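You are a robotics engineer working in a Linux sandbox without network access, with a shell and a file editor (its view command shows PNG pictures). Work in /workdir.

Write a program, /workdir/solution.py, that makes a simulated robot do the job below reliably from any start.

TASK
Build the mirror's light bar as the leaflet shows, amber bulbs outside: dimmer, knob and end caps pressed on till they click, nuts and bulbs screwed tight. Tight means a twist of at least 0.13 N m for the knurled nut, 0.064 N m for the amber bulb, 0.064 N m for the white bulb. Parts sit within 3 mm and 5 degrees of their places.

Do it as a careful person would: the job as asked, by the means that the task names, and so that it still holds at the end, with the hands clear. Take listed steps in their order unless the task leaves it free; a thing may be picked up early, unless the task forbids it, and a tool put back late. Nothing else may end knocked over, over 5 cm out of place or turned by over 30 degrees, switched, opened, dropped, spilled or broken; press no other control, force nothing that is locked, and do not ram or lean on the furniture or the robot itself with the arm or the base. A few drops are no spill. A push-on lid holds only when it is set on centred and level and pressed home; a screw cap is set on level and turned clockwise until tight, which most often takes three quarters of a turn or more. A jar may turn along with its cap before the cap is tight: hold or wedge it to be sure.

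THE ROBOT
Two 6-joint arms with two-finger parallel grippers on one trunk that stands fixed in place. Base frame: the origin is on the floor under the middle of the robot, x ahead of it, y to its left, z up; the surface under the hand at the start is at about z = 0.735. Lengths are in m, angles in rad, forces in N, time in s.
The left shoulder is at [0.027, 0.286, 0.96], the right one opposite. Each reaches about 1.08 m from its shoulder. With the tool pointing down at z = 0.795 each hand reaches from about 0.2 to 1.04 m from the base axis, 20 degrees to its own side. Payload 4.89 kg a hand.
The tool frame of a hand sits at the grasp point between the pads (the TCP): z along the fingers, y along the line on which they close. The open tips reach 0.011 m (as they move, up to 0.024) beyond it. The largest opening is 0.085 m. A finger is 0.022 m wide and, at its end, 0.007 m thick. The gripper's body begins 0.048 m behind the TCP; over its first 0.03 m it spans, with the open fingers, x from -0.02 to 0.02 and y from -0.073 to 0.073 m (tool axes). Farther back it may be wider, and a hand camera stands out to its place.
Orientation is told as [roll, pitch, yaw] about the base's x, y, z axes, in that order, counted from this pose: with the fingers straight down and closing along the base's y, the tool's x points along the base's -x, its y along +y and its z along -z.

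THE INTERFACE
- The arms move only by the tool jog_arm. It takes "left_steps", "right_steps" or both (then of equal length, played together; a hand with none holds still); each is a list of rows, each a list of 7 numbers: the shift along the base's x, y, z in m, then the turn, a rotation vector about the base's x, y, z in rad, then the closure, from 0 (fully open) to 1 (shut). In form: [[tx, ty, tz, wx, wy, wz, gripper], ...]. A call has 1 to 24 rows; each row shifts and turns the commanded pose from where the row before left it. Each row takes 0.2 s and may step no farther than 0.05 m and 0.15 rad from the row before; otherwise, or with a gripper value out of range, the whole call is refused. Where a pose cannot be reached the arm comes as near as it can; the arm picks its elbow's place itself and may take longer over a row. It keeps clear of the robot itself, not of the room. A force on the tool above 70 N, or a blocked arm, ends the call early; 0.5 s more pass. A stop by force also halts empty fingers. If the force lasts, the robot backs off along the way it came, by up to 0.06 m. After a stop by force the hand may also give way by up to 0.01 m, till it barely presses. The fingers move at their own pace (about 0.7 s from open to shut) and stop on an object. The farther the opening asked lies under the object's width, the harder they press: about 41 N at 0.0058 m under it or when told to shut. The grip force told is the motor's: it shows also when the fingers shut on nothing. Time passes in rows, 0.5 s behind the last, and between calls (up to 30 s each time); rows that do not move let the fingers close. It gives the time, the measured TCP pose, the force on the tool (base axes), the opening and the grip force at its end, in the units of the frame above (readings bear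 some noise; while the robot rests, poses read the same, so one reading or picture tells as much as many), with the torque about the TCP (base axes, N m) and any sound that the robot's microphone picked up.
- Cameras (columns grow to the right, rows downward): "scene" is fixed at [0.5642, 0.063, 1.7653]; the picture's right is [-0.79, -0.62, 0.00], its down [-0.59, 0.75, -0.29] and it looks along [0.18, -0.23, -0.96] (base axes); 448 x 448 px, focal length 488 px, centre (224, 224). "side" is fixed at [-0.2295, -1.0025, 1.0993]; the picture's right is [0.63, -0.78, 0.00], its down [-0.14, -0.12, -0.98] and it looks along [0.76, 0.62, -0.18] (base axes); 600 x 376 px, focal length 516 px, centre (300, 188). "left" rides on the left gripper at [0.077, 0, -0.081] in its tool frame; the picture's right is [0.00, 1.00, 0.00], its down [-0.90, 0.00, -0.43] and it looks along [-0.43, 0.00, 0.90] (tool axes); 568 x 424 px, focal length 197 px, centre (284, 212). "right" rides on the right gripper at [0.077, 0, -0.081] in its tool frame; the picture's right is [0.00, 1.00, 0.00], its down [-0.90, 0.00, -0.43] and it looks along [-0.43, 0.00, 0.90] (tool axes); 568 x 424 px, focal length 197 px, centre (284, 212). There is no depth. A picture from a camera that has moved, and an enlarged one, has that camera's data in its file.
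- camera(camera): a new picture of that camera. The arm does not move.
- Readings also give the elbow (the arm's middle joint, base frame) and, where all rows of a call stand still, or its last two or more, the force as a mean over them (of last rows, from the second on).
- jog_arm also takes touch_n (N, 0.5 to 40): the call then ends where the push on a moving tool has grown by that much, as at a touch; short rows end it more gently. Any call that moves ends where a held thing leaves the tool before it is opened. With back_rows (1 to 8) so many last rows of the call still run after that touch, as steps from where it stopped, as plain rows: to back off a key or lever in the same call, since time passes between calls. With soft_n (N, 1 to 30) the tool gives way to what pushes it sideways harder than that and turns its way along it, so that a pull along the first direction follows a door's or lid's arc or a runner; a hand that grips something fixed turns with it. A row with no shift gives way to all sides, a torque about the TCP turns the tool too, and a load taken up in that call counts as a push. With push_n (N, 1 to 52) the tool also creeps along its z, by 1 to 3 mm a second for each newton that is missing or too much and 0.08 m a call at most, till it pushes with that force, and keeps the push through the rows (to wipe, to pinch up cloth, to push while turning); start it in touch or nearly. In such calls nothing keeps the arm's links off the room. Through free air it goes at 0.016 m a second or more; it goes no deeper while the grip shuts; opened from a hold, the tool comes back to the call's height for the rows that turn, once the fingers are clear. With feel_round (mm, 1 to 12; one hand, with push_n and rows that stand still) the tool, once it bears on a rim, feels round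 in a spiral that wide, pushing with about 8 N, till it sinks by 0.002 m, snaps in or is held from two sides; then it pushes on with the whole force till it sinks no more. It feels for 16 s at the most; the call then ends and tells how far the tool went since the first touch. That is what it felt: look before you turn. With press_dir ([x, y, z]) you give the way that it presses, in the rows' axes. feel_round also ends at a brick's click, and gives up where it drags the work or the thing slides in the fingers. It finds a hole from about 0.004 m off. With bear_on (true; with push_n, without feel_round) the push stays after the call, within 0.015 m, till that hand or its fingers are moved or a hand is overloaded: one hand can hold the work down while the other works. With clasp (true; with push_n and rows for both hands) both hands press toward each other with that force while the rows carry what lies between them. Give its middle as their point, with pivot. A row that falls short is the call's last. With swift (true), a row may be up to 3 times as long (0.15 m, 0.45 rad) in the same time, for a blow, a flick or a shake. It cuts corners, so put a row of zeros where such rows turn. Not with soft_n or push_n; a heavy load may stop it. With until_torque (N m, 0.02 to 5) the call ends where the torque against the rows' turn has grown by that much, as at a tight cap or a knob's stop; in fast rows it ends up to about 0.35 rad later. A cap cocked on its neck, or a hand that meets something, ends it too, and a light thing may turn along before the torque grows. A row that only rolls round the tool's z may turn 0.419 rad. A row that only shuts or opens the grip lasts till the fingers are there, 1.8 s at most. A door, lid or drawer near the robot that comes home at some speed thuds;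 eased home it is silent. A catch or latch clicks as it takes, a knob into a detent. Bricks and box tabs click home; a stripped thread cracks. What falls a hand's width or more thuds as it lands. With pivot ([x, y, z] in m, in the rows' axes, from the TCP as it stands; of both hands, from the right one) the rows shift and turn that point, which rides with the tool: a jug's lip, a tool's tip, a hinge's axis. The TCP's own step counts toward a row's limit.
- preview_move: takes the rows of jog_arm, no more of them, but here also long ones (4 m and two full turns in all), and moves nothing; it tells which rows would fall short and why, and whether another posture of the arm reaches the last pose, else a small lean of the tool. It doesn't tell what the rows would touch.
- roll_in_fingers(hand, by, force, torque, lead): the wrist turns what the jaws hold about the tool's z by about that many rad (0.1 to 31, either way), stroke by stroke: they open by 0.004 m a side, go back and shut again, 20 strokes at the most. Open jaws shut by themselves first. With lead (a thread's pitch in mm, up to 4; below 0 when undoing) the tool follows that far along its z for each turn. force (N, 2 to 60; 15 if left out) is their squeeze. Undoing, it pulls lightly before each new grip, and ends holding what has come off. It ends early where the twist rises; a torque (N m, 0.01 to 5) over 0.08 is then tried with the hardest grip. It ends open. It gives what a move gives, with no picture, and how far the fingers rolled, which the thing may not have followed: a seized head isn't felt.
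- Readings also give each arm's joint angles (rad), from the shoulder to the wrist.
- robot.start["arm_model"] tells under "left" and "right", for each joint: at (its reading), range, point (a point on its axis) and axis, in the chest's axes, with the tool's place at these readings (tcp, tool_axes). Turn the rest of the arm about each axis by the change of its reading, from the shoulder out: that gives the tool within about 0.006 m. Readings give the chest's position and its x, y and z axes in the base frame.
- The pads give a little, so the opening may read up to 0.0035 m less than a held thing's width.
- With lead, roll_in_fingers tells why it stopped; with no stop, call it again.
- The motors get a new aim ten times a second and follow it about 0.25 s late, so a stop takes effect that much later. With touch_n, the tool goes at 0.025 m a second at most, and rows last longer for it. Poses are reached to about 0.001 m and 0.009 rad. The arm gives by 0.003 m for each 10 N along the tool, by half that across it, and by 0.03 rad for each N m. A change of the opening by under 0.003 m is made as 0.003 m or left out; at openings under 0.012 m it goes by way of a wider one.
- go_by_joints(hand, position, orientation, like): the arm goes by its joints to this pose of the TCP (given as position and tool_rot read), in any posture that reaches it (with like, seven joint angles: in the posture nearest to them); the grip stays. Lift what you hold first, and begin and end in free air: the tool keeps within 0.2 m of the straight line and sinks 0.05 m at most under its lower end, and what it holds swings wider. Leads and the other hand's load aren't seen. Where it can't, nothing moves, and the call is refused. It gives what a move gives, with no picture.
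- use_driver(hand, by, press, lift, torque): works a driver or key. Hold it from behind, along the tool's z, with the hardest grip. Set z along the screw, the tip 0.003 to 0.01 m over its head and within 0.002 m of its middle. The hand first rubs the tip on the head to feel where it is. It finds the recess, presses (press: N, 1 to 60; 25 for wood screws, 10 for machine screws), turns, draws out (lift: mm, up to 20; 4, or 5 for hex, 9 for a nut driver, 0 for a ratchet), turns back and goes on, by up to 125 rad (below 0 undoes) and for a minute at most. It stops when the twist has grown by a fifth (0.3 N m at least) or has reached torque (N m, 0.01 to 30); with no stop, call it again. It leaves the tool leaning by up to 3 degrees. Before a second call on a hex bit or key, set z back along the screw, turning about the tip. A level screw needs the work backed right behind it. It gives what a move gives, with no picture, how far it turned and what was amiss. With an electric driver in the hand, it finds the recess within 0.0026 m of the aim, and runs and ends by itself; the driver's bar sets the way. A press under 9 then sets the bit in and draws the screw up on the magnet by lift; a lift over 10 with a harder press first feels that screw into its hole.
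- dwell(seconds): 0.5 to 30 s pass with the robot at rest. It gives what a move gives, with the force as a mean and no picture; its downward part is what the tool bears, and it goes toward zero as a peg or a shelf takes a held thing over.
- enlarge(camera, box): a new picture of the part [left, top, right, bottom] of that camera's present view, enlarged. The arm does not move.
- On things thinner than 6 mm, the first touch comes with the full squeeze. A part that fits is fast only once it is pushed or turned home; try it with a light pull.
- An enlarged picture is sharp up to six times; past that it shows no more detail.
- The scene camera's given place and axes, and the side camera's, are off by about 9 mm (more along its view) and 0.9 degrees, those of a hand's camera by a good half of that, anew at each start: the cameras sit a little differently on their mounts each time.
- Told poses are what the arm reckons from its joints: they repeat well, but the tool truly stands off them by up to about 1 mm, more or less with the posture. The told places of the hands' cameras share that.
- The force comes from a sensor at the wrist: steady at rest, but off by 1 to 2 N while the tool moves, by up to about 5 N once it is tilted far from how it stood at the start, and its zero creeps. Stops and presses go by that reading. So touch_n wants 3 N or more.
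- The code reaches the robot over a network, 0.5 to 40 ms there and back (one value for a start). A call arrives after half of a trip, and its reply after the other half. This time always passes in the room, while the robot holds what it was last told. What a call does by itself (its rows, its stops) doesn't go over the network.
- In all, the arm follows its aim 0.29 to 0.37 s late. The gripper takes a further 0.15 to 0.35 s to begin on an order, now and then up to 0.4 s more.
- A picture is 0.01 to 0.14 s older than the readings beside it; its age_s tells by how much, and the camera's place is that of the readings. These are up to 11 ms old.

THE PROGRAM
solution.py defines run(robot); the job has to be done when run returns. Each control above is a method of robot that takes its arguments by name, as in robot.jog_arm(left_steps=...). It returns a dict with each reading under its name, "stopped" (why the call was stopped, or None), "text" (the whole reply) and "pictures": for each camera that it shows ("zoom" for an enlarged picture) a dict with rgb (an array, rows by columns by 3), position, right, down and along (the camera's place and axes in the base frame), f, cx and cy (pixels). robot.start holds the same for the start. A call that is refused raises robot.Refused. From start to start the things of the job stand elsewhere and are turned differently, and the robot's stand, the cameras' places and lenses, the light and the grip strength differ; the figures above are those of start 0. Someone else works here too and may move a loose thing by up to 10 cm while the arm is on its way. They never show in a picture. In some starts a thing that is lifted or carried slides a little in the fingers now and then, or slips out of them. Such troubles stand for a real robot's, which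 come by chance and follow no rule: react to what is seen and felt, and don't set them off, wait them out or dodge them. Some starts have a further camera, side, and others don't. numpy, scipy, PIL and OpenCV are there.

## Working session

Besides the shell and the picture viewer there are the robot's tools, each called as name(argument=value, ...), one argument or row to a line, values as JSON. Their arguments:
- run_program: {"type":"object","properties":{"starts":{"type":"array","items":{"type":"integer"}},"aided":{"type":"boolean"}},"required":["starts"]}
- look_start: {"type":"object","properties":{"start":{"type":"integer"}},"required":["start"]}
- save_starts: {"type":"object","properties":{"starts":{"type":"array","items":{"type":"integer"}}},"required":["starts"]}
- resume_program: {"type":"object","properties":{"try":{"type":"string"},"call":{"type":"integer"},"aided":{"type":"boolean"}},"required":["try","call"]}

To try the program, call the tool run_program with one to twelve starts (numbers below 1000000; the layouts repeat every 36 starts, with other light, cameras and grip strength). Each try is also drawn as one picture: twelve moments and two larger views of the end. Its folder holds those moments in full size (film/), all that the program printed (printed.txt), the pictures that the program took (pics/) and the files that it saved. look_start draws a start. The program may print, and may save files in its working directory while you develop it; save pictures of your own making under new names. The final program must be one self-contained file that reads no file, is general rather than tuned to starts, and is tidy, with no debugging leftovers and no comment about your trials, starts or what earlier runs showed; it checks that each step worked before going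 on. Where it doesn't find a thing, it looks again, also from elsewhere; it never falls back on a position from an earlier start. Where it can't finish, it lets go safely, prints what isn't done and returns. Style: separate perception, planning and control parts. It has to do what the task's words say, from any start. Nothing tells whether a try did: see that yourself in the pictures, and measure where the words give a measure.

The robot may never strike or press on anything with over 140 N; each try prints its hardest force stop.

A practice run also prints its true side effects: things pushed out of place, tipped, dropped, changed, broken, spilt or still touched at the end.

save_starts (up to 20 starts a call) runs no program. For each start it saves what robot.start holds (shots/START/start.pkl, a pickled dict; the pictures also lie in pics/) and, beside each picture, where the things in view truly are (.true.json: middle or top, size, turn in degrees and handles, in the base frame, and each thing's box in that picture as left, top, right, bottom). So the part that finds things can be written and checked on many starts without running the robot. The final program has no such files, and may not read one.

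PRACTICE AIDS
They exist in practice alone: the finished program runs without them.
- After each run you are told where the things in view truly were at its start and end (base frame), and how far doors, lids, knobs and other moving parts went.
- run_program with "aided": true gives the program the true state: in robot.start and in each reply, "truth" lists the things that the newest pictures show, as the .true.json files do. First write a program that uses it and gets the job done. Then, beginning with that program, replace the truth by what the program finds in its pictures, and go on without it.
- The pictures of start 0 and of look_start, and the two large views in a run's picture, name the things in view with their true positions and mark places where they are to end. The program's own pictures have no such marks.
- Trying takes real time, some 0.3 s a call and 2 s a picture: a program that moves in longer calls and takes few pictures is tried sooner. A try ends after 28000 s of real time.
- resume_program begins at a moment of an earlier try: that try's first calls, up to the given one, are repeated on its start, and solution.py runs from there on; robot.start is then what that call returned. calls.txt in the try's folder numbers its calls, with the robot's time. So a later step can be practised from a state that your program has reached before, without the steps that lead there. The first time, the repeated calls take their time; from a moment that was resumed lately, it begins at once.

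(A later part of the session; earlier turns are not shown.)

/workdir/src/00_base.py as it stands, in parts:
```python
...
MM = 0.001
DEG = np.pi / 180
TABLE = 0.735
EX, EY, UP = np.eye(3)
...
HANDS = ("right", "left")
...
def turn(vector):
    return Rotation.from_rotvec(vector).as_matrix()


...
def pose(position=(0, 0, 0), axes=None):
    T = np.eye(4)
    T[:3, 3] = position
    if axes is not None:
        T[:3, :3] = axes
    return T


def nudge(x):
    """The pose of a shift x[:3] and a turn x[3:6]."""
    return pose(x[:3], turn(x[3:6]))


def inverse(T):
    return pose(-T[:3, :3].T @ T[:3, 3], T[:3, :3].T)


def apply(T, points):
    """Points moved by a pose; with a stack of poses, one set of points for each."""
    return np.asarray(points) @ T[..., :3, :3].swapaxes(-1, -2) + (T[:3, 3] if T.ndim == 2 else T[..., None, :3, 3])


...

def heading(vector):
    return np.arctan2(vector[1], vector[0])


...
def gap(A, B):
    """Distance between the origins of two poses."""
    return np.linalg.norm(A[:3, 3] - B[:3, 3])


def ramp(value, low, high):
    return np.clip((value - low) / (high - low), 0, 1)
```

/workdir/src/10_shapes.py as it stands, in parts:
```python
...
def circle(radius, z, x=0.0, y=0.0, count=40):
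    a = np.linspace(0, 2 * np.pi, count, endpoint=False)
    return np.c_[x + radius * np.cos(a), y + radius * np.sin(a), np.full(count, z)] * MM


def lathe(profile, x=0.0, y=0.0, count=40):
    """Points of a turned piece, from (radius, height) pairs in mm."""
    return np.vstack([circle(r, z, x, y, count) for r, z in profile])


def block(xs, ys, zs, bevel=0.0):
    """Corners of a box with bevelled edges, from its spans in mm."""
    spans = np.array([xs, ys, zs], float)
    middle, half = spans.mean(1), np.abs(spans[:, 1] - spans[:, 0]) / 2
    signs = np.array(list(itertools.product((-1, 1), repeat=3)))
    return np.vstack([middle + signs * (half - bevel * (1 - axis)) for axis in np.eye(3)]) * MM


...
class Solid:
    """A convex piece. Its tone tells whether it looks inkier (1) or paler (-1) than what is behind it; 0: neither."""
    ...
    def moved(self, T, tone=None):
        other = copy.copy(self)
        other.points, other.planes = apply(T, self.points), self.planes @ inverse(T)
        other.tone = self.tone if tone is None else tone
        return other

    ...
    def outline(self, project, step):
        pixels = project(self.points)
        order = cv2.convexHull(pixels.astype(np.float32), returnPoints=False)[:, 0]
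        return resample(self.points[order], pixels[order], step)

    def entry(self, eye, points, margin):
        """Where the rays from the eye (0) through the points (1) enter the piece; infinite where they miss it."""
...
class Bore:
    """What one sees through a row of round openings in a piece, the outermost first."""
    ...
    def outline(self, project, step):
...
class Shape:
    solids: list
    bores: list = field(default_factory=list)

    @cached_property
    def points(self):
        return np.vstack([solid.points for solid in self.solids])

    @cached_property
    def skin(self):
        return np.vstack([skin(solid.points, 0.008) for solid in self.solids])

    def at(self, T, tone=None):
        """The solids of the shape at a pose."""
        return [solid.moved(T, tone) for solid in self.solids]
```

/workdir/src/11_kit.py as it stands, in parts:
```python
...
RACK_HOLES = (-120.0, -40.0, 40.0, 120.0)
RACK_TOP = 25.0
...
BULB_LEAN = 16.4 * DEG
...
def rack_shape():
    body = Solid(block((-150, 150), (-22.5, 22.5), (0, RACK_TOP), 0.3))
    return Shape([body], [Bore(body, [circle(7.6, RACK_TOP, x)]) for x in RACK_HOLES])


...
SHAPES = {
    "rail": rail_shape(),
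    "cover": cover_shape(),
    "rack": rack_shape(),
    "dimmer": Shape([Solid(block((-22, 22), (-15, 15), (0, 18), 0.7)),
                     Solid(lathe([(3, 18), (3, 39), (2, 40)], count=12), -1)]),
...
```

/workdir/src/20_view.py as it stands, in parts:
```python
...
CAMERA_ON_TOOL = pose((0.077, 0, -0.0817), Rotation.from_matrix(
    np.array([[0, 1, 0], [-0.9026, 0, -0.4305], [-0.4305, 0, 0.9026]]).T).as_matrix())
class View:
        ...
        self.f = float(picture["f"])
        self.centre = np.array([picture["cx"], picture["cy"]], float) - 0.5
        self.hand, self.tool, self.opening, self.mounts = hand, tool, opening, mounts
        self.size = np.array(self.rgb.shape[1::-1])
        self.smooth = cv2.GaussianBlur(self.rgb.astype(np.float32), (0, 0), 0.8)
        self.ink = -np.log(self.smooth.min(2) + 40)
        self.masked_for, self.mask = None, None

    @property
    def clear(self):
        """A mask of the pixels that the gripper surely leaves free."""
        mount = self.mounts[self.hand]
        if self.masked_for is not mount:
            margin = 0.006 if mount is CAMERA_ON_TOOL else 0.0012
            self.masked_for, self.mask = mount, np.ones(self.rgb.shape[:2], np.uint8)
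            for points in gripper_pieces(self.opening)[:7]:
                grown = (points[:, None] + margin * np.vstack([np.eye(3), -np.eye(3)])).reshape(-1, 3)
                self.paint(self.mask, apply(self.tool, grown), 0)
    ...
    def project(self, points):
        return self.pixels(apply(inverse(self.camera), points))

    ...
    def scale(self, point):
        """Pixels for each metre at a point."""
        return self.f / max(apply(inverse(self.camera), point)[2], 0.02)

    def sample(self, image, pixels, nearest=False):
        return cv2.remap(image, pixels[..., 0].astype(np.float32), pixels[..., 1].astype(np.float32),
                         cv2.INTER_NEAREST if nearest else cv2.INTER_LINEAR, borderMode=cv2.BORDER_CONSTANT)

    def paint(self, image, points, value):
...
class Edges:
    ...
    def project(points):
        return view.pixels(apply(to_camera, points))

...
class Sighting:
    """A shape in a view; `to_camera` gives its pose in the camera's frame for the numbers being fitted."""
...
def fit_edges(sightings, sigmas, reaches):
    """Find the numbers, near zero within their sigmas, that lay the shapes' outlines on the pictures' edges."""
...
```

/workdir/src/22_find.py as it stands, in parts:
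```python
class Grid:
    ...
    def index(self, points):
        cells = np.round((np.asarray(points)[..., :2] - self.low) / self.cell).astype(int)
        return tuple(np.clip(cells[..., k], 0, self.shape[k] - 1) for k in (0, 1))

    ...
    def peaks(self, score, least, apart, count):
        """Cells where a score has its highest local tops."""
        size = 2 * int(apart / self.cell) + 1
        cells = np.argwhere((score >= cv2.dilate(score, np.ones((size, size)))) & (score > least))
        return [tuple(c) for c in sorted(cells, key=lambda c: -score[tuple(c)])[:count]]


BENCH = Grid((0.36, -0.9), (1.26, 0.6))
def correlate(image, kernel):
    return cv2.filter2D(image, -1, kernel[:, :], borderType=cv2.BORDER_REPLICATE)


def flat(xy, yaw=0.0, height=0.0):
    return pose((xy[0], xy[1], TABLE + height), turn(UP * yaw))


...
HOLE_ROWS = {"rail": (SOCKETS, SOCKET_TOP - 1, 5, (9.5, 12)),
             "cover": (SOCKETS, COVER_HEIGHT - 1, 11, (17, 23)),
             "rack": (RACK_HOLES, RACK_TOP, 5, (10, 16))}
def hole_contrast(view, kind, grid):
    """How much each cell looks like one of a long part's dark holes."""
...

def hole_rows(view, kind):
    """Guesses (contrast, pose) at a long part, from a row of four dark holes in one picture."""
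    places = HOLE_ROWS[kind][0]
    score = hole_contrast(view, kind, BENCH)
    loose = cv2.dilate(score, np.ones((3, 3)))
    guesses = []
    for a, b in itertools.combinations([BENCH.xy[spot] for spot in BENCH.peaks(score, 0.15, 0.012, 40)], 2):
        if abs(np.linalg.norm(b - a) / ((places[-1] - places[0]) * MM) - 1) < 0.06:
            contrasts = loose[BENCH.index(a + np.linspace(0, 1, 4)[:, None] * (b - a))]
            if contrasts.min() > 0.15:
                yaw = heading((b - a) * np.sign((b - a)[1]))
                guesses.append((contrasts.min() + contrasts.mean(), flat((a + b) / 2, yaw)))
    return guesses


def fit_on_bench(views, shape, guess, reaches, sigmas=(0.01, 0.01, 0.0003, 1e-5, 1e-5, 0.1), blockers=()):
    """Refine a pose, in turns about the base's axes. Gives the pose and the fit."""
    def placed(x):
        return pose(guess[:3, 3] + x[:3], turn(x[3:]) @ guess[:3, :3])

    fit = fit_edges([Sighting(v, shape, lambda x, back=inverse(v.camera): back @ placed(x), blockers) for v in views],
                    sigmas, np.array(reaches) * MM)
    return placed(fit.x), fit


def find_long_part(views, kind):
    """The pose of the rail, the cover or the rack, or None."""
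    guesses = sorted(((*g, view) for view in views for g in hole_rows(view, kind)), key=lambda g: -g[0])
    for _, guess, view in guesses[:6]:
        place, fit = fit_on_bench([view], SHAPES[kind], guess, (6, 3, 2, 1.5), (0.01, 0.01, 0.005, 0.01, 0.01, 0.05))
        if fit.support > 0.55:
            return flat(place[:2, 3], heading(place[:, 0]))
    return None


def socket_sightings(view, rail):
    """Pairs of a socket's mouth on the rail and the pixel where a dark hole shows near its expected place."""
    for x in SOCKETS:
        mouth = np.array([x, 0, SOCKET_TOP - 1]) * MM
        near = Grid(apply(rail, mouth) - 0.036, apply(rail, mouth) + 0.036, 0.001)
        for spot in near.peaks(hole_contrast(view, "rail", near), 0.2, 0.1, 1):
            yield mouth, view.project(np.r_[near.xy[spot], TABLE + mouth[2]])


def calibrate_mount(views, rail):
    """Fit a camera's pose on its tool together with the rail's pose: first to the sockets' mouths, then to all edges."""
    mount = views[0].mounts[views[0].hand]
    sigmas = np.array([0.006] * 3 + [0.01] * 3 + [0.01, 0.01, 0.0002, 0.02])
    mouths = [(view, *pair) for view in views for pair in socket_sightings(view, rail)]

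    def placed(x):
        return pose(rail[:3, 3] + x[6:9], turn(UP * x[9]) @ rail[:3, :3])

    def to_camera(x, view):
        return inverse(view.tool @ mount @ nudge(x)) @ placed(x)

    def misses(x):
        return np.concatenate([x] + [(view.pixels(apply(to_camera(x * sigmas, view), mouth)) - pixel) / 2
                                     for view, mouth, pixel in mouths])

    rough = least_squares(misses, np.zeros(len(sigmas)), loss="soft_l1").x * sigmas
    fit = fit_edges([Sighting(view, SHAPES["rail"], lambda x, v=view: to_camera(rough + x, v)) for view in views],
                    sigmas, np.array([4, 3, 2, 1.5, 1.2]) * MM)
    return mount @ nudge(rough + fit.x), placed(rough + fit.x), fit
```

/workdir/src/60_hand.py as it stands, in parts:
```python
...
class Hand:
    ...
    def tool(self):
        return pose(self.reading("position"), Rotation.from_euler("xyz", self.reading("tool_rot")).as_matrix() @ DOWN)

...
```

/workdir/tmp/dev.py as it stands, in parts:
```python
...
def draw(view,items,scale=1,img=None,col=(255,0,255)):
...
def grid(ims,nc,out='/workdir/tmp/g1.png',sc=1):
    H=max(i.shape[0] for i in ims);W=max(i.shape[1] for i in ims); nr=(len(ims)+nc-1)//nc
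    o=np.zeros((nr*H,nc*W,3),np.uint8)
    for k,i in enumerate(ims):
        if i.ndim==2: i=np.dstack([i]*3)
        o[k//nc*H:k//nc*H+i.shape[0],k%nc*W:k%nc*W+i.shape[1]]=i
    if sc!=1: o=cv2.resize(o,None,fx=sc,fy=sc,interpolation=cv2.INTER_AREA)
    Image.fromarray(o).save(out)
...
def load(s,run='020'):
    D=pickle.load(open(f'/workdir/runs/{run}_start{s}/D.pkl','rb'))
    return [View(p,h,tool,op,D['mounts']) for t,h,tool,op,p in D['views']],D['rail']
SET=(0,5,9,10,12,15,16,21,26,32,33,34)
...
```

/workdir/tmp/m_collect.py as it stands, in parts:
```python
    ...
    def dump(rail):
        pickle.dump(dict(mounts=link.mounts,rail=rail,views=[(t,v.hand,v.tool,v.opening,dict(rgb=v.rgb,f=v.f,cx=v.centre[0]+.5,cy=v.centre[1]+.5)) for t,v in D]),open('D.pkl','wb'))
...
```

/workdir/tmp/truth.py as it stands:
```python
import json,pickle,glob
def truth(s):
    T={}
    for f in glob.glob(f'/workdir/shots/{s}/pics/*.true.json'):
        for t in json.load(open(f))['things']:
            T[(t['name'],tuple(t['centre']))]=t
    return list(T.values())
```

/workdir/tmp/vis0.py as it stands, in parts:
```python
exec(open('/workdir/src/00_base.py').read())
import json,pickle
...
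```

```bash
cd /workdir && python3 - <<'E'
p='src/20_view.py'; s=open(p).read()
s=s.replace("""    @property
    def camera(self):""","""    @cached_property
    def tints(self):
        \"\"\"For each colour of the kit, and for the bare bench, how much each pixel has it (0 to 1).\"\"\"
        r, g, b = self.smooth[::3, ::3].reshape(-1, 3).T
        greyish = (b > 0.99 * r) & (b > 0.96 * g) & (b < 1.45 * r) & (g > 75) & (g < 205)
        bench = np.median(np.c_[r, g, b][greyish], 0) if greyish.any() else np.array([135, 146, 154], np.float32)
        red, light, blue = np.moveaxis(np.log(self.smooth / bench + 0.03), 2, 0)
        warm, yellow = red - light, light - blue
        plain = ramp(np.abs(warm) + np.abs(yellow), 0.42, 0.26)
        tape = ramp(light, 0.1, 0.2) * ramp(warm, 0.2, 0.15) * ramp(np.abs(yellow - 0.45), 0.35, 0.25)
        return {"black": ramp(light, -0.5, -0.8) * plain,
                "brass": ramp(yellow, 0.38, 0.52) * ramp(warm, 0.05, 0.15),
                "amber": ramp(yellow, 0.55, 0.8) * ramp(warm, 0.12, 0.2) * ramp(light, -0.7, -0.4),
                "green": ramp(warm, -0.2, -0.32) * ramp(yellow, 0.0, 0.1),
                "white": ramp(light, 0.08, 0.26) * ramp(np.abs(warm - 0.06) + np.abs(yellow - 0.05), 0.22, 0.11),
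                "bare": np.maximum(tape, ramp(light, -0.68, -0.55) * ramp(light + 2 * np.maximum(warm, -0.05), 0.36, 0.28)
                                   * ramp(np.abs(warm + 0.03), 0.17, 0.12) * ramp(np.abs(yellow - 0.07), 0.22, 0.16))}

    @property
    def camera(self):""")
s=s.replace("""        return cv2.remap(image, pixels[..., 0].astype(np.float32), pixels[..., 1].astype(np.float32),
                         cv2.INTER_NEAREST if nearest else cv2.INTER_LINEAR, borderMode=cv2.BORDER_CONSTANT)
""","""        values = cv2.remap(image, np.atleast_2d(pixels[..., 0]).astype(np.float32),
                           np.atleast_2d(pixels[..., 1]).astype(np.float32),
                           cv2.INTER_NEAREST if nearest else cv2.INTER_LINEAR, borderMode=cv2.BORDER_CONSTANT)
        return values if pixels.ndim > 2 else values[0]

    def shows(self, points):
        return self.sample(self.clear, self.project(points), nearest=True) > 0

    def around(self, points, solids):
        \"\"\"Those of some solids that overlap a set of points in the picture, or nearly do.\"\"\"
        pixels, margin = self.project(points), 0.006 * self.scale(points[0])
        low, high = pixels.min(0) - margin, pixels.max(0) + margin
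        spans = ((solid, self.project(solid.points)) for solid in solids)
        return [solid for solid, span in spans if np.all(span.max(0) > low) and np.all(span.min(0) < high)]
""")
open(p,'w').write(s)

p='src/22_find.py'; s=open(p).read()
old=s[s.index("def fit_on_bench"):s.index("def find_long_part")]
new='''def fit_on_bench(views, shape, guess, reaches, sigmas=(0.01, 0.01, 0.0003, 1e-5, 1e-5, 0.1), others=()):
    """Refine a pose among other solids, in turns about the base's axes. Gives the pose and the fit."""
    def placed(x):
        return pose(guess[:3, 3] + x[:3], turn(x[3:]) @ guess[:3, :3])

    points, back = apply(guess, shape.points), inverse(guess)
    fit = fit_edges([Sighting(view, shape, lambda x, to_camera=inverse(view.camera): to_camera @ placed(x),
                              [solid.moved(back) for solid in view.around(points, others)])
                     for view in views], sigmas, np.array(reaches) * MM)
    return placed(fit.x), fit


'''
s=s.replace(old,new)
open(p,'w').write(s)

p='src/10_shapes.py'; s=open(p).read()
s=s.replace("""    @cached_property
    def skin(self):""","""    @cached_property
    def middle(self):
        \"\"\"The middle of the main piece.\"\"\"
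        return (self.solids[0].points.min(0) + self.solids[0].points.max(0)) / 2

    @cached_property
    def skin(self):""")
open(p,'w').write(s)
E
cat > src/24_parts.py <<'E'


@dataclass(eq=False)
class Thing:
    kind: str
    pose: np.ndarray
    merit: float = 1.0

    @property
    def shape(self):
        return SHAPES[self.kind]

    @property
    def middle(self):
        return apply(self.pose, self.shape.middle)

    @property
    def points(self):
        return apply(self.pose, self.shape.points)

    @property
    def upright(self):
        return self.pose[2, 2] > 0.9

    def solids(self, tone=None):
        return self.shape.at(self.pose, tone)

    def overlaps(self, other):
        """Whether one of the two has its middle, or much of its main piece, within the other's main piece."""
        def inside(a, b):
            points = apply(inverse(b.pose) @ a.pose, (a.shape.solids[0].points + a.shape.middle) / 2)
            planes = b.shape.solids[0].planes
            return np.mean(np.all(points @ planes[:, :3].T + planes[:, 3] < 0, 1)) > 0.15
        return inside(self, other) or inside(other, self)


def lattice(xs, ys, zs):
    return np.array(list(itertools.product(xs, ys, zs))) * MM


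def bulb_marks(tint):
    return [(tint, lathe([(14, 4), (8, 12)], count=10), 1), ("white", lathe([(5, -20), (4, -32)], count=6), 0.6)]


# Points within each kind of part, with the tint that pictures show there and its weight; below 0: they don't show it.
MARKS = {
    "dimmer": [("green", lattice((-17, -8, 0, 8, 17), (-9, 0, 9), (4, 9, 14)), 1)],
    "cap": [("black", lattice((-24, -12, 0, 12, 24), (-4, 4), (5, 14, 23)), 1)],
    "nut": [("brass", lathe([(5, 4), (5, 10)], count=8), 1)],
    "knob": [("black", lathe([(8, 4), (8, 12)], count=8), 1)],
    "sleeve": [("black", lathe([(14.5, 7), (14.5, 15)], count=12), 1)],
    "rosette": [("brass", circle(18.8, 6, count=20), 1), ("brass", circle(4, 5, count=6), -0.7)],
    "amber bulb": bulb_marks("amber"),
    "white bulb": bulb_marks("white"),
}


def resting(kind, roll):
    """A part's pose on the bench, with its middle over the origin, when it is rolled about its own x axis."""
    axes, shape = turn(EX * roll), SHAPES[kind]
    return pose(np.r_[-(axes @ shape.middle)[:2], -(shape.points @ axes.T)[:, 2].min()], axes)


# How each kind may rest on the bench: the roll, the number of headings to try over a full turn, and how likely it is.
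RESTS = {
    "dimmer": [(90 * DEG, 24, 1.0), (0, 24, 0.95)],
    "cap": [(90 * DEG, 24, 1.0), (0, 24, 1.0)],
    "nut": [(0, 1, 1.0), (90 * DEG, 12, 0.85)],
    "knob": [(0, 1, 1.0), (90 * DEG, 12, 0.85)],
    "sleeve": [(0, 1, 1.0), (90 * DEG, 24, 0.9)],
    "rosette": [(0, 1, 1.0)],
    "amber bulb": [(90 * DEG - BULB_LEAN, 24, 1.0)],
    "white bulb": [(90 * DEG - BULB_LEAN, 24, 1.0)],
}


def tint_map(views, tint, grid, height):
    """The views' mean of a tint on a level plane over the bench."""
    total, count = np.zeros((2, *grid.shape), np.float32)
    for view in views:
        pixels = grid.pixels(view, TABLE + height)
        seen = view.sample(view.clear, pixels, nearest=True)
        total += view.sample(view.tints[tint], pixels) * seen
        count += seen
    return total / np.maximum(count, 1)


def stencil(grid, points):
    """A filter that takes the mean over some places around a cell."""
    cells = np.round(points[:, :2] / grid.cell).astype(int)
    reach = np.abs(cells).max()
    kernel = np.zeros((2 * reach + 1,) * 2, np.float32)
    np.add.at(kernel, tuple((cells + reach).T), 1 / len(cells))
    return kernel


def guess_parts(views, kind, grid, count):
    """Guesses at parts of a kind: where their tints fill their footprint, but not its surroundings."""
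    guesses = []
    for roll, headings, likely in RESTS[kind]:
        rest = resting(kind, roll)
        height = apply(rest, SHAPES[kind].middle)[2]
        maps = {tint: tint_map(views, tint, grid, height) for tint in {mark[0] for mark in MARKS[kind]}}
        rim, outward = SHAPES[kind].solids[0].moved(rest).outline(lambda points: points[:, :2], 0.004)
        marks = [(tint, apply(rest, points), weight) for tint, points, weight in MARKS[kind]]
        marks.append((marks[0][0], rim + 0.006 * np.c_[outward, 0 * rim[:, 0]], -0.8))
        yaws = np.arange(headings) * 2 * np.pi / headings
        scores = np.array([sum(weight * correlate(maps[tint], stencil(grid, points @ turn(UP * yaw).T))
                               for tint, points, weight in marks) for yaw in yaws])
        for cell in grid.peaks(scores.max(0), 0.3, 0.012, 2 * count + 3):
            ranked = scores[(slice(None), *cell)]
            for k in {ranked.argmax(), (ranked.argmax() + headings // 2 * (kind == "dimmer")) % headings}:
                guesses.append(Thing(kind, flat(grid.xy[cell], yaws[k]) @ rest, likely))
    return guesses


def purity(views, thing, others):
    """How well the pictures show a part's tints where it stands (0 to 1); None where no picture shows the place."""
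    shares = []
    for view in views:
        hiding, eye = view.around(thing.points, others), view.camera[:3, 3]
        share = 1.0
        for tint, points, weight in MARKS[thing.kind]:
            points = apply(thing.pose, points)
            seen = view.shows(points)
            for solid in hiding:
                seen &= solid.entry(eye, points, 0.001) > 0.97
            if seen.mean() < 0.5:
                break
            found = view.sample(view.tints[tint], view.project(points[seen])).mean()
            share *= 1 - abs(weight) * (1 - found if weight > 0 else found)
        else:
            shares.append(share)
    return float(np.median(shares)) if shares else None


def best_views(views, thing, count):
    """The nearest views that show all of a part."""
    showing = [view for view in views if view.shows(thing.points[::7]).mean() > 0.9]
    return sorted(showing, key=lambda view: -view.scale(thing.middle))[:count]


def refit_part(views, guess, others, reaches=(5, 3, 2, 1.5)):
    """A part fitted to the pictures from a guess; its merit tells how well edges and tints agree with it."""
    views = best_views(views, guess, 6)
    if not views or (purity(views, guess, others) or 0) < 0.15:
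        return Thing(guess.kind, guess.pose, 0.0)
    loose = (0.003, 0.15, 0.15, 0.3) if "bulb" in guess.kind else (0.0003, 1e-5, 1e-5, 0.2)
    place, fit = fit_on_bench(views, guess.shape, guess.pose, reaches, (0.005, 0.005, *loose), others)
    fitted = Thing(guess.kind, place)
    fitted.merit = fit.support * np.sqrt(purity(views, fitted, others) or 0)
    return fitted


def find_parts(views, wanted, known, grid=BENCH):
    """The best matches to the wanted parts (a list of kinds) that stand apart from the known things."""
    others = [solid for thing in known for solid in thing.solids()]
    guesses = [guess for kind in set(wanted) for guess in guess_parts(views, kind, grid, wanted.count(kind))]
    guesses += [Thing(kind, rack.pose @ pose((x * MM, 0, RACK_TOP * MM + 0.04)))
                for rack in known if rack.kind == "rack" for x in RACK_HOLES for kind in set(wanted) if "bulb" in kind]
    fitted = []
    for guess in guesses:
        if not any(guess.overlaps(thing) for thing in known):
            fitted.append(refit_part(views, guess, others))
            fitted[-1].merit *= guess.merit
    found, wanted = [], list(wanted)
    for thing in sorted(fitted, key=lambda thing: -thing.merit):
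        if thing.merit > 0.4 and thing.kind in wanted and not any(thing.overlaps(other) for other in found + known):
            found.append(thing)
            wanted.remove(thing.kind)
    return found
E
cat > tmp/d1.py <<'E'
exec(open('/workdir/tmp/dev.py').read())
NAMES={'dimmer':'dimmer module','cap':'end cap','nut':'knurled nut','knob':'dimmer knob','sleeve':'lamp sleeve','rosette':'brass rosette','cover':'steel cover'}
WANT=['dimmer']+['nut','cap','amber bulb','white bulb']*2+['knob']+['rosette','sleeve']*4
for s in (list(map(int,sys.argv[1:])) or SET):
    t0=time.time(); views,rail=load(s)
    known=[Thing('rail',rail)]
    for k in ('cover','rack'):
        T=find_long_part(views,k)
        if T is None: print('  no',k)
        else: known.append(Thing(k,T))
    t1=time.time()
    found=find_parts(views,WANT*2,known)
    out=[]; TT=truth(s)
    for k in dict.fromkeys(WANT):
        row=[]
        for th in [t for t in found if t.kind==k]:
            d=min([np.linalg.norm((np.array(t['centre'])-th.middle)) for t in TT if t['name']==NAMES.get(k)] or [0])
            row.append(f"{th.merit:.2f}"+(f"/{d*1000:.0f}" if 'bulb' not in k else f"/z{(th.pose[2,3]-TABLE)*1000:.0f},{np.arcsin(th.pose[2,2])/DEG:.0f}"))
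        n=WANT.count(k); out.append(k[:5]+' '+' '.join(row[:n])+(' MISS' if len(row)<n else '')+(' ['+' '.join(row[n:])+']' if row[n:] else ''))
    print(s,f'{t1-t0:.0f}+{time.time()-t1:.0f}s',' | '.join(out))
E
python3 tmp/d1.py 0 34 32
```

```text
0 2+11s dimme 0.80/11 | nut 0.83/1 0.72/1 [0.42/653 0.42/348] | cap 0.79/1 0.66/1 | amber 0.65/z21,15 0.45/z21,15 | white 0.76/z23,14 0.73/z23,17 | knob 0.91/1 | roset 0.70/0 0.64/0 0.60/0 0.60/0 | sleev 0.77/0 0.69/0 0.64/0 0.57/0 [0.43/461]
  no rack
34 2+11s dimme 0.76/12 | nut 0.64/1 0.59/1 [0.59/788 0.45/321] | cap 0.69/1 0.64/1 [0.48/615] | amber 0.71/z20,14 0.61/z21,16 | white 0.70/z23,15 MISS | knob 0.61/2 | roset 0.60/1 0.59/1 0.58/0 0.53/0 | sleev 0.62/1 0.50/1 0.48/0 MISS
  no rack
32 2+10s dimme 0.69/11 | nut 0.53/1 0.50/1 [0.43/708] | cap 0.68/1 0.66/2 | amber 0.60/z20,17 MISS | white 0.46/z21,16 0.42/z22,17 | knob 0.58/1 | roset 0.64/1 0.55/1 0.51/1 0.46/1 | sleev 0.62/2 0.59/2 0.50/1 0.48/3
```

```bash
cd /workdir && python3 - <<'E'
p='src/22_find.py'; s=open(p).read()
old=s[s.index("def hole_rows"):s.index("def fit_on_bench")]
new='''def hole_rows(view, kind):
    """Guesses (contrast, pose) at a long part, from a row of dark holes in one picture; two of them may be hidden."""
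    places = np.array(HOLE_ROWS[kind][0]) * MM
    score = hole_contrast(view, kind, BENCH)
    loose = np.clip(cv2.dilate(score, np.ones((3, 3))), 0, 0.8)
    guesses = []
    for a, b in itertools.combinations([BENCH.xy[spot] for spot in BENCH.peaks(score, 0.3, 0.012, 30)], 2):
        for first, last in itertools.combinations(places, 2):
            along = (b - a) / (last - first)
            if abs(np.linalg.norm(along) - 1) < 0.06:
                holes = a + (places - first)[:, None] * along
                guesses.append((loose[BENCH.index(holes)].sum(), flat(holes.mean(0), heading(along * np.sign(along[1])))))
    return guesses


'''
s=s.replace(old,new)
old=s[s.index("def find_long_part"):s.index("def socket_sightings")]
new='''def find_long_part(views, kind):
    """The pose of the rail, the cover or the rack, or None."""
    guesses = sorted(((*g, view) for view in views for g in hole_rows(view, kind)), key=lambda g: -g[0])
    tried, fits = [], []
    for _, guess, view in guesses:
        if len(tried) < 30 and not any(view is v and gap(guess, g) < 0.01 for v, g in tried):
            tried.append((view, guess))
            place, fit = fit_on_bench([view], SHAPES[kind], guess, (6, 3, 2, 1.5), (0.01, 0.01, 0.005, 0.01, 0.01, 0.05))
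            fits.append((fit.support * min(fit.count / 100, 1), flat(place[:2, 3], heading(place[:, 0]))))
            if fits[-1][0] > 0.85:
                break
    support, place = max(fits, key=lambda fit: fit[0], default=(0, None))
    return place if support > 0.55 else None


'''
s=s.replace(old,new)
open(p,'w').write(s)
E
cat > tmp/a1.py <<'E'
exec(open('/workdir/tmp/dev.py').read())
for s in SET:
    views,rail=load(s); o=[]
    for k in ('rail','cover','rack'):
        t0=time.time(); T=find_long_part(views,k)
        if T is None: o.append(k+' none'); continue
        T2,fit=fit_on_bench(views,SHAPES[k],T,(4,2,1.5),others=SHAPES['rail'].at(rail) if k!='rail' else ())
        o.append(f"{k} {T2[:2,3].round(4)} {heading(T2[:,0])/DEG:.1f} d{gap(T,T2)*1000:.1f} s{fit.support:.2f} {time.time()-t0:.0f}s")
    print(s,' | '.join(o))
E
python3 tmp/a1.py
```

```text
0 rail [ 0.8051 -0.2595] 90.0 d0.4 s0.94 2s | cover [ 0.9205 -0.2978] 88.1 d0.3 s0.97 1s | rack [0.7959 0.0376] -0.0 d3.0 s0.47 1s
5 rail [ 0.8305 -0.265 ] 90.5 d0.5 s0.94 2s | cover [ 0.9228 -0.2168] 89.1 d0.5 s0.97 1s | rack [0.7954 0.0378] 0.0 d1.8 s0.47 1s
9 rail [ 0.8368 -0.0798] 91.7 d0.2 s0.94 2s | cover [ 0.92   -0.0599] 90.0 d0.8 s0.97 1s | rack [0.7946 0.2423] 178.0 d0.6 s0.21 1s
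10 rail [ 0.8272 -0.1123] 89.4 d0.6 s0.85 2s | cover [ 0.9606 -0.1754] 89.8 d0.7 s0.72 1s | rack none
12 rail [ 0.705  -0.1095] 90.0 d0.3 s0.91 2s | cover [ 0.7961 -0.1292] 85.6 d0.6 s0.88 1s | rack [0.6935 0.1875] 179.9 d3.1 s0.48 1s
15 rail [ 0.8496 -0.1676] 88.5 d0.7 s0.90 1s | cover [ 1.0111 -0.1696] 84.5 d2.0 s0.90 1s | rack none
16 rail [ 0.855  -0.0598] 90.1 d0.3 s0.93 2s | cover [ 1.0436 -0.1871] 91.4 d0.9 s0.85 1s | rack [0.8438 0.2371] 0.0 d0.4 s0.45 1s
21 rail [ 0.8357 -0.1159] 90.4 d0.4 s0.90 2s | cover [ 0.9276 -0.0954] 87.1 d0.2 s0.82 1s | rack none
26 rail [ 0.7202 -0.2336] 86.9 d0.5 s0.91 2s | cover [ 0.8336 -0.1918] 89.6 d0.7 s0.81 1s | rack [0.6935 0.0879] 179.9 d4.2 s0.44 1s
32 rail [ 0.8225 -0.0326] 93.5 d0.4 s0.84 2s | cover [ 0.9196 -0.0603] 90.0 d1.2 s0.75 1s | rack [0.7645 0.2331] 174.4 d1.4 s0.41 1s
33 rail [ 0.7656 -0.0121] 86.1 d0.4 s0.90 1s | cover [ 0.9067 -0.156 ] 99.6 d1.0 s0.62 1s | rack [0.7431 0.2364] -0.1 d1.3 s0.45 1s
34 rail [ 0.7894 -0.2878] 88.8 d0.6 s0.91 1s | cover [ 0.8702 -0.2595] 90.1 d0.6 s0.89 1s | rack [0.7445 0.0408] 178.5 d2.2 s0.34 1s
```

```bash
cd /workdir && cat > tmp/a1.py <<'E'
exec(open('/workdir/tmp/dev.py').read())
views,rail=load(12)
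T=find_long_part(views,'rack')
T2,fit=fit_on_bench(views,SHAPES['rack'],T,(4,2,1.5,1.5),(0.01,0.01,0.01,1e-5,1e-5,0.1))
print(T2[:3,3],fit.support)
ims=[]
for v in (views[4],views[5],views[9]):
    im=draw(v,[(SHAPES['rack'],T2)],2); c=(v.project(T2[:3,3])*2).astype(int)
    x0=np.clip(c[0]-200,0,1136-400); ims.append(im[:700,x0:x0+400])
grid(ims,3)
E
python3 tmp/a1.py
```

```text
[0.6946 0.1884 0.7332] 0.4723458359821996
```

View /workdir/tmp/g1.png

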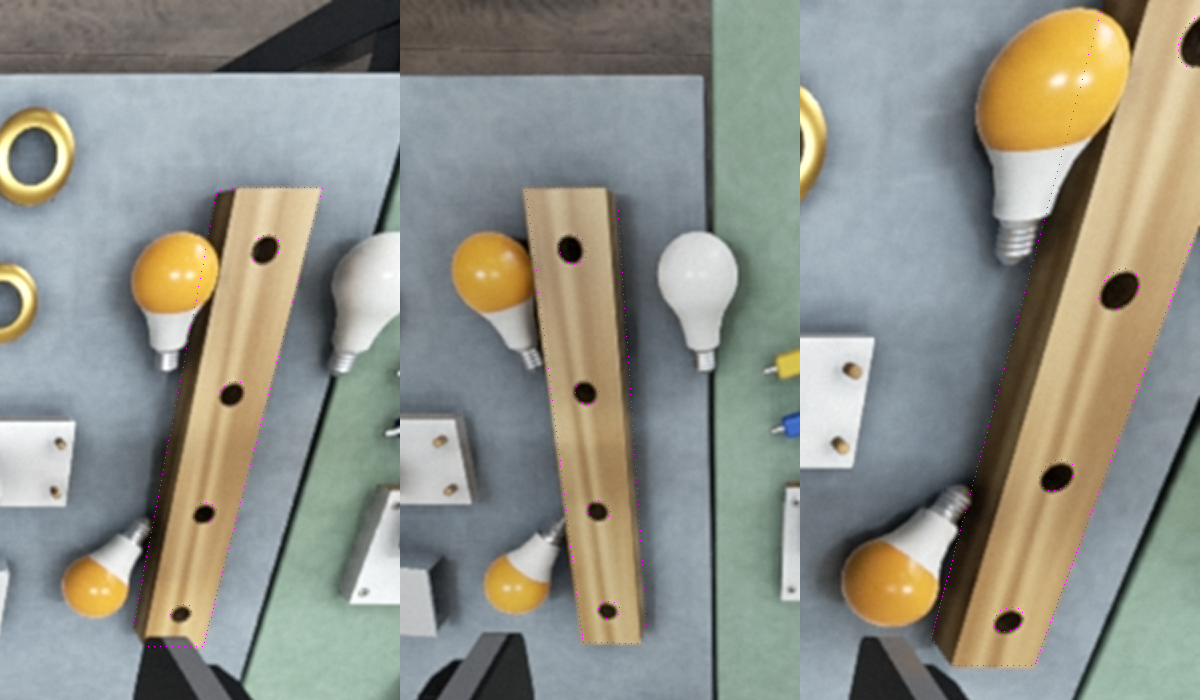

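```bash
cd /workdir && cat > tmp/a1.py <<'E'
exec(open('/workdir/tmp/dev.py').read())
def rk(w,h,l=150,r=7.6,tone=1):
    body = Solid(block((-l, l), (-w, w), (0, h), 0.3),tone)
    return Shape([body], [Bore(body, [circle(r, h, x)]) for x in RACK_HOLES])
D=[]
for s in (12,0,26):
    views,rail=load(s); T=find_long_part(views,'rack'); D.append(([v for v in views if v.shows(T[None,:3,3])[0]],T))
for h in (22,24,25,26,28,30):
    print(h,'holes',[round(float(fit_on_bench(v,rk(22.5,h,tone=0),T,(4,2,1.5))[1].support),2) for v,T in D],
      [(w,round(float(np.mean([fit_on_bench(v,rk(w,h),T,(4,2,1.5))[1].support for v,T in D])),2)) for w in (22,23,24,25,26)])
E
python3 tmp/a1.py
```

```text
22 holes [0.4, 0.45, 0.32] [(22, 0.42), (23, 0.48), (24, 0.39), (25, 0.35), (26, 0.41)]
24 holes [0.47, 0.65, 0.49] [(22, 0.5), (23, 0.46), (24, 0.39), (25, 0.4), (26, 0.4)]
25 holes [0.51, 0.64, 0.51] [(22, 0.49), (23, 0.42), (24, 0.38), (25, 0.39), (26, 0.36)]
26 holes [0.5, 0.59, 0.49] [(22, 0.48), (23, 0.4), (24, 0.37), (25, 0.36), (26, 0.35)]
28 holes [0.47, 0.52, 0.26] [(22, 0.36), (23, 0.34), (24, 0.31), (25, 0.32), (26, 0.32)]
30 holes [0.34, 0.3, 0.2] [(22, 0.23), (23, 0.31), (24, 0.29), (25, 0.31), (26, 0.32)]
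```

```bash
cd /workdir && cat >> tmp/a1.py <<'E'
print()
for r in (6.5,7,7.5,8,8.5): print(r,[round(float(fit_on_bench(v,rk(22.5,25,r=r,tone=0),T,(4,2,1.5))[1].support),2) for v,T in D])
for w in (19,20,21,21.5,22): print(w,[(l,round(float(np.mean([fit_on_bench(v,rk(w,25,l),T,(4,2,1.5))[1].support for v,T in D])),2)) for l in (148,150,152)])
for p in (78,79,80,81,82):
    RACK_HOLES=np.array([-1.5,-.5,.5,1.5])*p
    print(p,[round(float(fit_on_bench(v,rk(22.5,25,tone=0),T,(4,2,1.5))[1].support),2) for v,T in D])
E
sed -i 's/^for h in (22,24,25,26,28,30):/for h in ():/' tmp/a1.py; python3 tmp/a1.py
```

```text
6.5 [1.0, 0.98, 0.94]
7 [0.72, 0.98, 0.7]
7.5 [0.52, 0.75, 0.51]
8 [0.41, 0.47, 0.43]
8.5 [0.37, 0.39, 0.37]
19 [(148, 0.27), (150, 0.27), (152, 0.25)]
20 [(148, 0.29), (150, 0.3), (152, 0.27)]
21 [(148, 0.35), (150, 0.36), (152, 0.34)]
21.5 [(148, 0.44), (150, 0.45), (152, 0.42)]
22 [(148, 0.48), (150, 0.49), (152, 0.47)]
78 [0.39, 0.47, 0.4]
79 [0.46, 0.65, 0.45]
80 [0.51, 0.64, 0.51]
81 [0.5, 0.66, 0.51]
82 [0.42, 0.54, 0.47]
```

```bash
cd /workdir && python3 - <<'E'
p='src/11_kit.py'; s=open(p).read()
s=s.replace("""(0, RACK_TOP), 0.3))
    return Shape([body], [Bore(body, [circle(7.6, RACK_TOP, x)])""","""(0, RACK_TOP), 0.3), 0)
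    return Shape([body], [Bore(body, [circle(6.7, RACK_TOP, x)])""")
open(p,'w').write(s)
p='src/22_find.py'; s=open(p).read()
old=s[s.index("def find_long_part"):s.index("def socket_sightings")]
new='''def long_part_guesses(views, kind):
    """Pairs of a pose and the view that suggests it, the likeliest first."""
    guesses = sorted(((*guess, view) for view in views for guess in hole_rows(view, kind)), key=lambda g: -g[0])
    return [guess[1:] for guess in guesses]


def find_rail(views):
    """The rail's rough pose, or None. Each picture is taken by itself, so the cameras need no calibration."""
    for guess, view in long_part_guesses(views, "rail")[:60]:
        place, fit = fit_on_bench([view], SHAPES["rail"], guess, (6, 3, 2, 1.5), (0.01, 0.01, 0.005, 0.01, 0.01, 0.05))
        if fit.support > 0.7 and fit.count > 100:
            return flat(place[:2, 3], heading(place[:, 0]))
    return None


def find_long_part(views, kind, others):
    """The pose of the cover or the rack among other solids, or None."""
    distinct = []
    for guess, _ in long_part_guesses(views, kind):
        if len(distinct) < 10 and all(gap(guess, other) > 0.02 for other in distinct):
            distinct.append(guess)
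    fits = [fit_on_bench(views, SHAPES[kind], guess, (6, 3, 2, 1.5), others=others) for guess in distinct]
    place, fit = max(fits, key=lambda pair: pair[1].count * pair[1].support, default=(None, None))
    return place if fit and fit.support > 0.35 else None


'''
s=s.replace(old,new)
open(p,'w').write(s)
E
cat > tmp/a1.py <<'E'
exec(open('/workdir/tmp/dev.py').read())
for s in SET:
    views,rail=load(s); o=[]
    m=dict(views[0].mounts); views[0].mounts.update({n:CAMERA_ON_TOOL for n in HANDS})
    T=find_rail(views[:8]); o.append(f'rail {gap(T,rail)*1000:.0f}'); views[0].mounts.update(m)
    for k in ('cover','rack'):
        t0=time.time(); T=find_long_part(views,k,SHAPES['rail'].at(rail))
        if T is None: o.append(k+' none'); continue
        T2,fit=fit_on_bench(views,SHAPES[k],T,(2,1.5),others=SHAPES['rail'].at(rail))
        o.append(f"{k} {T2[:2,3].round(4)} {heading(T2[:,0])/DEG:.1f} s{fit.support:.2f} {time.time()-t0:.0f}s")
    print(s,' | '.join(o))
E
python3 tmp/a1.py
```

```text
0 rail 7 | cover [ 0.9204 -0.2978] 88.1 s0.97 4s | rack [0.7952 0.0375] -0.0 s0.99 2s
5 rail 6 | cover [ 0.9228 -0.2168] 89.1 s0.97 4s | rack [0.715  0.0375] -0.0 s0.89 2s
9 rail 4 | cover [ 0.92   -0.0599] 90.0 s0.97 3s | rack [0.7948 0.2367] -0.0 s0.98 2s
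10 rail 4 | cover [ 0.9606 -0.1754] 89.8 s0.72 3s | rack [0.7954 0.1375] 0.1 s0.75 2s
12 rail 7 | cover [ 0.7962 -0.1292] 85.6 s0.88 3s | rack [0.695  0.1875] -0.1 s1.00 2s
15 rail 4 | cover [ 1.0109 -0.1696] 84.5 s0.90 3s | rack [0.8452 0.1375] 0.0 s0.98 2s
16 rail 2 | cover [ 1.0413 -0.0922] 91.4 s0.98 4s | rack [0.8448 0.2372] -180.0 s1.00 2s
21 rail 6 | cover [ 0.9275 -0.0954] 87.1 s0.82 4s | rack [0.7948 0.1867] 0.3 s0.67 2s
26 rail 2 | cover [ 0.8335 -0.1918] 89.6 s0.79 4s | rack [0.6949 0.0874] -0.2 s0.91 2s
32 rail 8 | cover [ 0.9194 -0.0602] 90.0 s0.77 4s | rack [0.7653 0.2327] 174.4 s0.86 2s
33 rail 3 | cover [ 0.8908 -0.0624] 99.7 s0.73 4s | rack [0.7452 0.2368] -0.3 s0.58 2s
34 rail 3 | cover [ 0.8701 -0.2595] 90.1 s0.89 4s | rack [0.8252 0.0372] -0.1 s0.84 2s
```

```bash
cd /workdir && cat > tmp/a1.py <<'E'
exec(open('/workdir/tmp/dev.py').read())
for s in (32,10,21,33,0):
    views,rail=load(s); m=dict(views[0].mounts)
    cover=find_long_part(views,'cover',SHAPES['rail'].at(rail))
    for mode in ('joint','depth'):
        sig=np.array(([0.003]*3+[0.006]*3)*2+[0.003,0.003,0.0002,0.01]*2+[0.02 if mode=='depth' else 1e-6]*2)
        def placed(T,x): return pose(T[:3,3]+x[:3],turn(UP*x[3])@T[:3,:3])
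        def tc(x,v,k):
            i=HANDS.index(v.hand)
            return np.diag([1,1,1+x[20+i],1])@inverse(v.tool@m[v.hand]@nudge(x[6*i:6*i+6]))@(placed(rail,x[12:16]) if k=='rail' else placed(cover,x[16:20]))
        S=[Sighting(v,SHAPES[k],lambda x,v=v,k=k:tc(x,v,k),SHAPES['rail'].at(inverse(cover)@rail) if k=='cover' else ()) for v in views for k in ('rail','cover')]
        fit=fit_edges(S,sig,np.array([3,2,1.5,1.2])*MM)
        print(s,mode,round(fit.support,3),(fit.x[:12]*1000).round(1),'f',fit.x[20:].round(4),placed(rail,fit.x[12:16])[:2,3],'sp',(fit.spread[:6]*1000).round(2))
E
python3 tmp/a1.py
```

```text
32 joint 0.867 [ 1.8  1.4 -1.6  2.6 -7.4  1.2 -0.4  0.2 -0.5 -0.1  1.5  0.5] f [ 0. -0.] [ 0.8225 -0.0322] sp [0.26 0.26 0.21 0.85 0.87 0.48]
32 depth 0.868 [ 2.   1.3  0.1  2.4 -8.3  1.1 -0.4  0.2 -1.  -0.1  1.4  0.5] f [ 0.0056 -0.0018] [ 0.8225 -0.0322] sp [0.32 0.25 0.83 0.84 1.14 0.49]
10 joint 0.873 [ 0.2  1.  -0.3  2.1 -0.9  1.5  0.3 -0.4 -0.1 -0.7 -1.3  1.6] f [-0. -0.] [ 0.8273 -0.1125] sp [0.22 0.22 0.18 0.69 0.71 0.44]
10 depth 0.87 [ 0.   1.  -1.2  2.1 -0.2  1.6  0.4 -0.5 -0.7 -0.9 -1.8  1.6] f [-0.0033 -0.0023] [ 0.8272 -0.1125] sp [0.25 0.22 0.51 0.69 0.83 0.44]
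21 joint 0.888 [ 0.1  0.2 -0.1  0.4 -0.4  0.3 -0.2 -0.1 -0.1 -0.1  0.7  0.1] f [-0. -0.] [ 0.8357 -0.1159] sp [0.17 0.18 0.15 0.56 0.58 0.38]
21 depth 0.888 [-0.   0.2 -0.8  0.5  0.1  0.4 -0.2 -0.1 -0.2 -0.1  0.6  0.1] f [-0.0027 -0.0003] [ 0.8357 -0.1159] sp [0.2  0.18 0.46 0.56 0.69 0.38]
33 joint 0.87 [ 0.1 -0.2 -0.2 -0.8 -0.3 -1.2 -0.1  0.1 -0.1  0.1  0.2  0.9] f [-0. -0.] [ 0.7655 -0.0121] sp [0.22 0.23 0.18 0.74 0.73 0.45]
33 depth 0.87 [ 0.  -0.1 -0.9 -0.6  0.2 -1.1 -0.1  0.1 -0.2  0.2  0.1  0.8] f [-0.0027 -0.0007] [ 0.7655 -0.0121] sp [0.27 0.23 0.6  0.74 0.91 0.45]
0 joint 0.946 [ 0.2  0.  -0.2  0.  -0.7 -0.5 -0.4  0.9 -0.2  2.2  1.7 -1.1] f [-0. -0.] [ 0.8051 -0.2595] sp [0.16 0.16 0.14 0.46 0.53 0.32]
0 depth 0.944 [ 0.1  0.  -0.7 -0.  -0.5 -0.5 -0.2  0.8 -0.9  2.1  1.2 -1.1] f [-0.002  -0.0023] [ 0.8051 -0.2596] sp [0.17 0.16 0.41 0.46 0.55 0.32]
```

```bash
cd /workdir && python3 - <<'E'
p='src/22_find.py'; s=open(p).read()
tail=s[s.index("def socket_sightings"):]
s=s[:s.index("def find_long_part")].rstrip('\n')+'\n'
open(p,'w').write(s)
sock=tail[:tail.index("def calibrate_mount")]
open('src/26_calibrate.py','w').write('\n\n'+sock+'''def aim_camera(views, rail):
    """Correct one camera's mount roughly, so that the sockets' mouths agree among its views. Gives the rail's pose."""
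    mounts, hand = views[0].mounts, views[0].hand
    sigmas = np.array([0.006] * 3 + [0.01] * 3 + [0.01, 0.01, 0.0002, 0.02])
    mouths = [(view, *pair) for view in views for pair in socket_sightings(view, rail)]

    def misses(x):
        mount, place = mounts[hand] @ nudge(x * sigmas), slid(rail, (x * sigmas)[6:])
        return np.concatenate([x] + [(view.pixels(apply(inverse(view.tool @ mount) @ place, mouth)) - pixel) / 2
                                     for view, mouth, pixel in mouths])

    x = least_squares(misses, np.zeros(len(sigmas)), loss="soft_l1").x * sigmas
    mounts[hand] = mounts[hand] @ nudge(x)
    return slid(rail, x[6:])


def calibrate(views, things, reaches):
    """Fit the cameras' mounts and the poses of some long parts to the edges in all views. Gives the fit's support."""
    mounts = views[0].mounts

    def mount(x, hand):
        return mounts[hand] @ nudge(x[6 * HANDS.index(hand):])

    def place(x, k):
        return slid(things[k].pose, x[12 + 4 * k:])

    sightings = [Sighting(view, thing.shape, lambda x, v=view, k=k: inverse(v.tool @ mount(x, v.hand)) @ place(x, k),
                          things[0].shape.at(inverse(thing.pose) @ things[0].pose) if k else ())
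                 for view in views for k, thing in enumerate(things)]
    fit = fit_edges(sightings, ([0.005] * 3 + [0.01] * 3) * 2 + [0.01, 0.01, 0.0002, 0.02] * len(things),
                    np.array(reaches) * MM)
    mounts.update({hand: mount(fit.x, hand) for hand in {view.hand for view in views}})
    for k, thing in enumerate(things):
        thing.pose = place(fit.x, k)
    return fit.support
''')
p='src/00_base.py'; s=open(p).read()
s=s.replace('''def heading(vector):''','''def slid(T, x):
    """A pose shifted by x[:3] and turned about the vertical by x[3]."""
    return pose(T[:3, 3] + x[:3], turn(UP * x[3]) @ T[:3, :3])


def heading(vector):''')
open(p,'w').write(s)

p='src/20_view.py'; s=open(p).read()
s=s.replace('''                "green": ramp''','''                "wood": ramp(yellow, 0.2, 0.28) * ramp(warm, 0.1, 0.16),
                "green": ramp''')
open(p,'w').write(s)

p='src/24_parts.py'; s=open(p).read()
s=s.replace('''MARKS = {
''','''MARKS = {
    "cover": [("bare", lattice(np.linspace(-180, 180, 19), (-20, 20), (20,)), -1)],
    "rack": [("wood", lattice(np.linspace(-144, 144, 19), (-14, 14), (22,)), 1)],
''')
s=s.replace('''def find_parts(''','''def find_long_part(views, kind, others):
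    """The cover or the rack among other solids, or None."""
    guesses, fitted = [], []
    for guess, _ in long_part_guesses(views, kind):
        if len(guesses) < 10 and all(gap(guess, other) > 0.02 for other in guesses):
            guesses.append(guess)
            place, fit = fit_on_bench(views, SHAPES[kind], guess, (6, 3, 2, 1.5), others=others)
            if fit.support > 0.35:
                fitted.append(Thing(kind, place, fit.support * (purity(views, Thing(kind, place), others) or 0) ** 2))
    return max(fitted, key=lambda thing: thing.merit, default=None)


def find_parts(''')
open(p,'w').write(s)
E
cat > tmp/a1.py <<'E'
exec(open('/workdir/tmp/dev.py').read())
out={}
for s in SET:
    t0=time.time()
    views,rail0=load(s); o=[]; views[0].mounts.update({n:CAMERA_ON_TOOL for n in HANDS})
    rail=Thing('rail',find_rail(views[:8]))
    for h in HANDS:
        vs=[v for v in views if v.hand==h]
        rail.pose=aim_camera(vs,rail.pose); o.append(f'{calibrate(vs,[rail],(4,3,2,1.5)):.2f}')
    known=[rail]+[find_long_part(views,k,rail.solids()) for k in ('cover','rack')]
    o.append(f'{calibrate(views,known,(3,2,1.5,1.2)):.2f}')
    print(s,*o,*[f'{t.kind} {t.pose[:2,3]} {heading(t.pose[:,0])/DEG:.1f} m{t.merit:.2f}' for t in known],f'{time.time()-t0:.0f}s')
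    out[s]=(dict(views[0].mounts),[(t.kind,t.pose) for t in known])
pickle.dump(out,open('tmp/cal.pkl','wb'))
E
python3 tmp/a1.py
```

```text
0 0.95 0.94 0.95 rail [ 0.8051 -0.2595] 90.0 m1.00 cover [ 0.9205 -0.2978] 88.1 m0.96 rack [0.7951 0.0375] -0.0 m0.99 10s
5 0.93 0.96 0.94 rail [ 0.8305 -0.2649] 90.5 m1.00 cover [ 0.9228 -0.2167] 89.1 m0.97 rack [0.7951 0.0376] 180.0 m0.83 10s
9 0.94 0.95 0.95 rail [ 0.8368 -0.0798] 91.7 m1.00 cover [ 0.9201 -0.0599] 90.0 m0.96 rack [0.7948 0.2369] -0.0 m0.97 10s
10 0.87 0.93 0.87 rail [ 0.8273 -0.1125] 89.5 m1.00 cover [ 0.9608 -0.1757] 89.9 m0.71 rack [0.7955 0.1375] 0.0 m0.73 10s
12 0.92 0.91 0.91 rail [ 0.705  -0.1095] 90.0 m1.00 cover [ 0.7962 -0.1292] 85.6 m0.87 rack [0.6952 0.1878] -0.1 m0.98 10s
15 0.93 0.97 0.94 rail [ 0.8496 -0.1676] 88.5 m1.00 cover [ 1.0112 -0.1698] 84.6 m0.83 rack [0.8449 0.1373] -0.1 m0.98 9s
16 0.93 0.94 0.94 rail [ 0.855  -0.0598] 90.1 m1.00 cover [ 1.0413 -0.0921] 91.4 m0.93 rack [0.8448 0.2372] -180.0 m1.00 9s
21 0.94 0.87 0.88 rail [ 0.8357 -0.1159] 90.4 m1.00 cover [ 0.9277 -0.0954] 87.1 m0.83 rack [0.7947 0.1869] 0.2 m0.71 10s
26 0.94 0.89 0.90 rail [ 0.7202 -0.2336] 86.9 m1.00 cover [ 0.8336 -0.1918] 89.6 m0.81 rack [0.6949 0.0874] -0.2 m0.92 9s
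32 0.90 0.95 0.86 rail [ 0.8225 -0.0324] 93.5 m1.00 cover [ 0.9198 -0.0603] 90.0 m0.74 rack [0.7653 0.233 ] 174.4 m0.72 10s
33 0.91 0.89 0.86 rail [ 0.7655 -0.0121] 86.1 m1.00 cover [ 0.891  -0.0625] 99.7 m0.68 rack [0.7453 0.2369] -0.4 m0.41 9s
34 0.91 0.91 0.90 rail [ 0.7894 -0.2877] 88.8 m1.00 cover [ 0.8704 -0.2595] 90.1 m0.85 rack [0.7453 0.0375] 179.9 m0.76 9s
```

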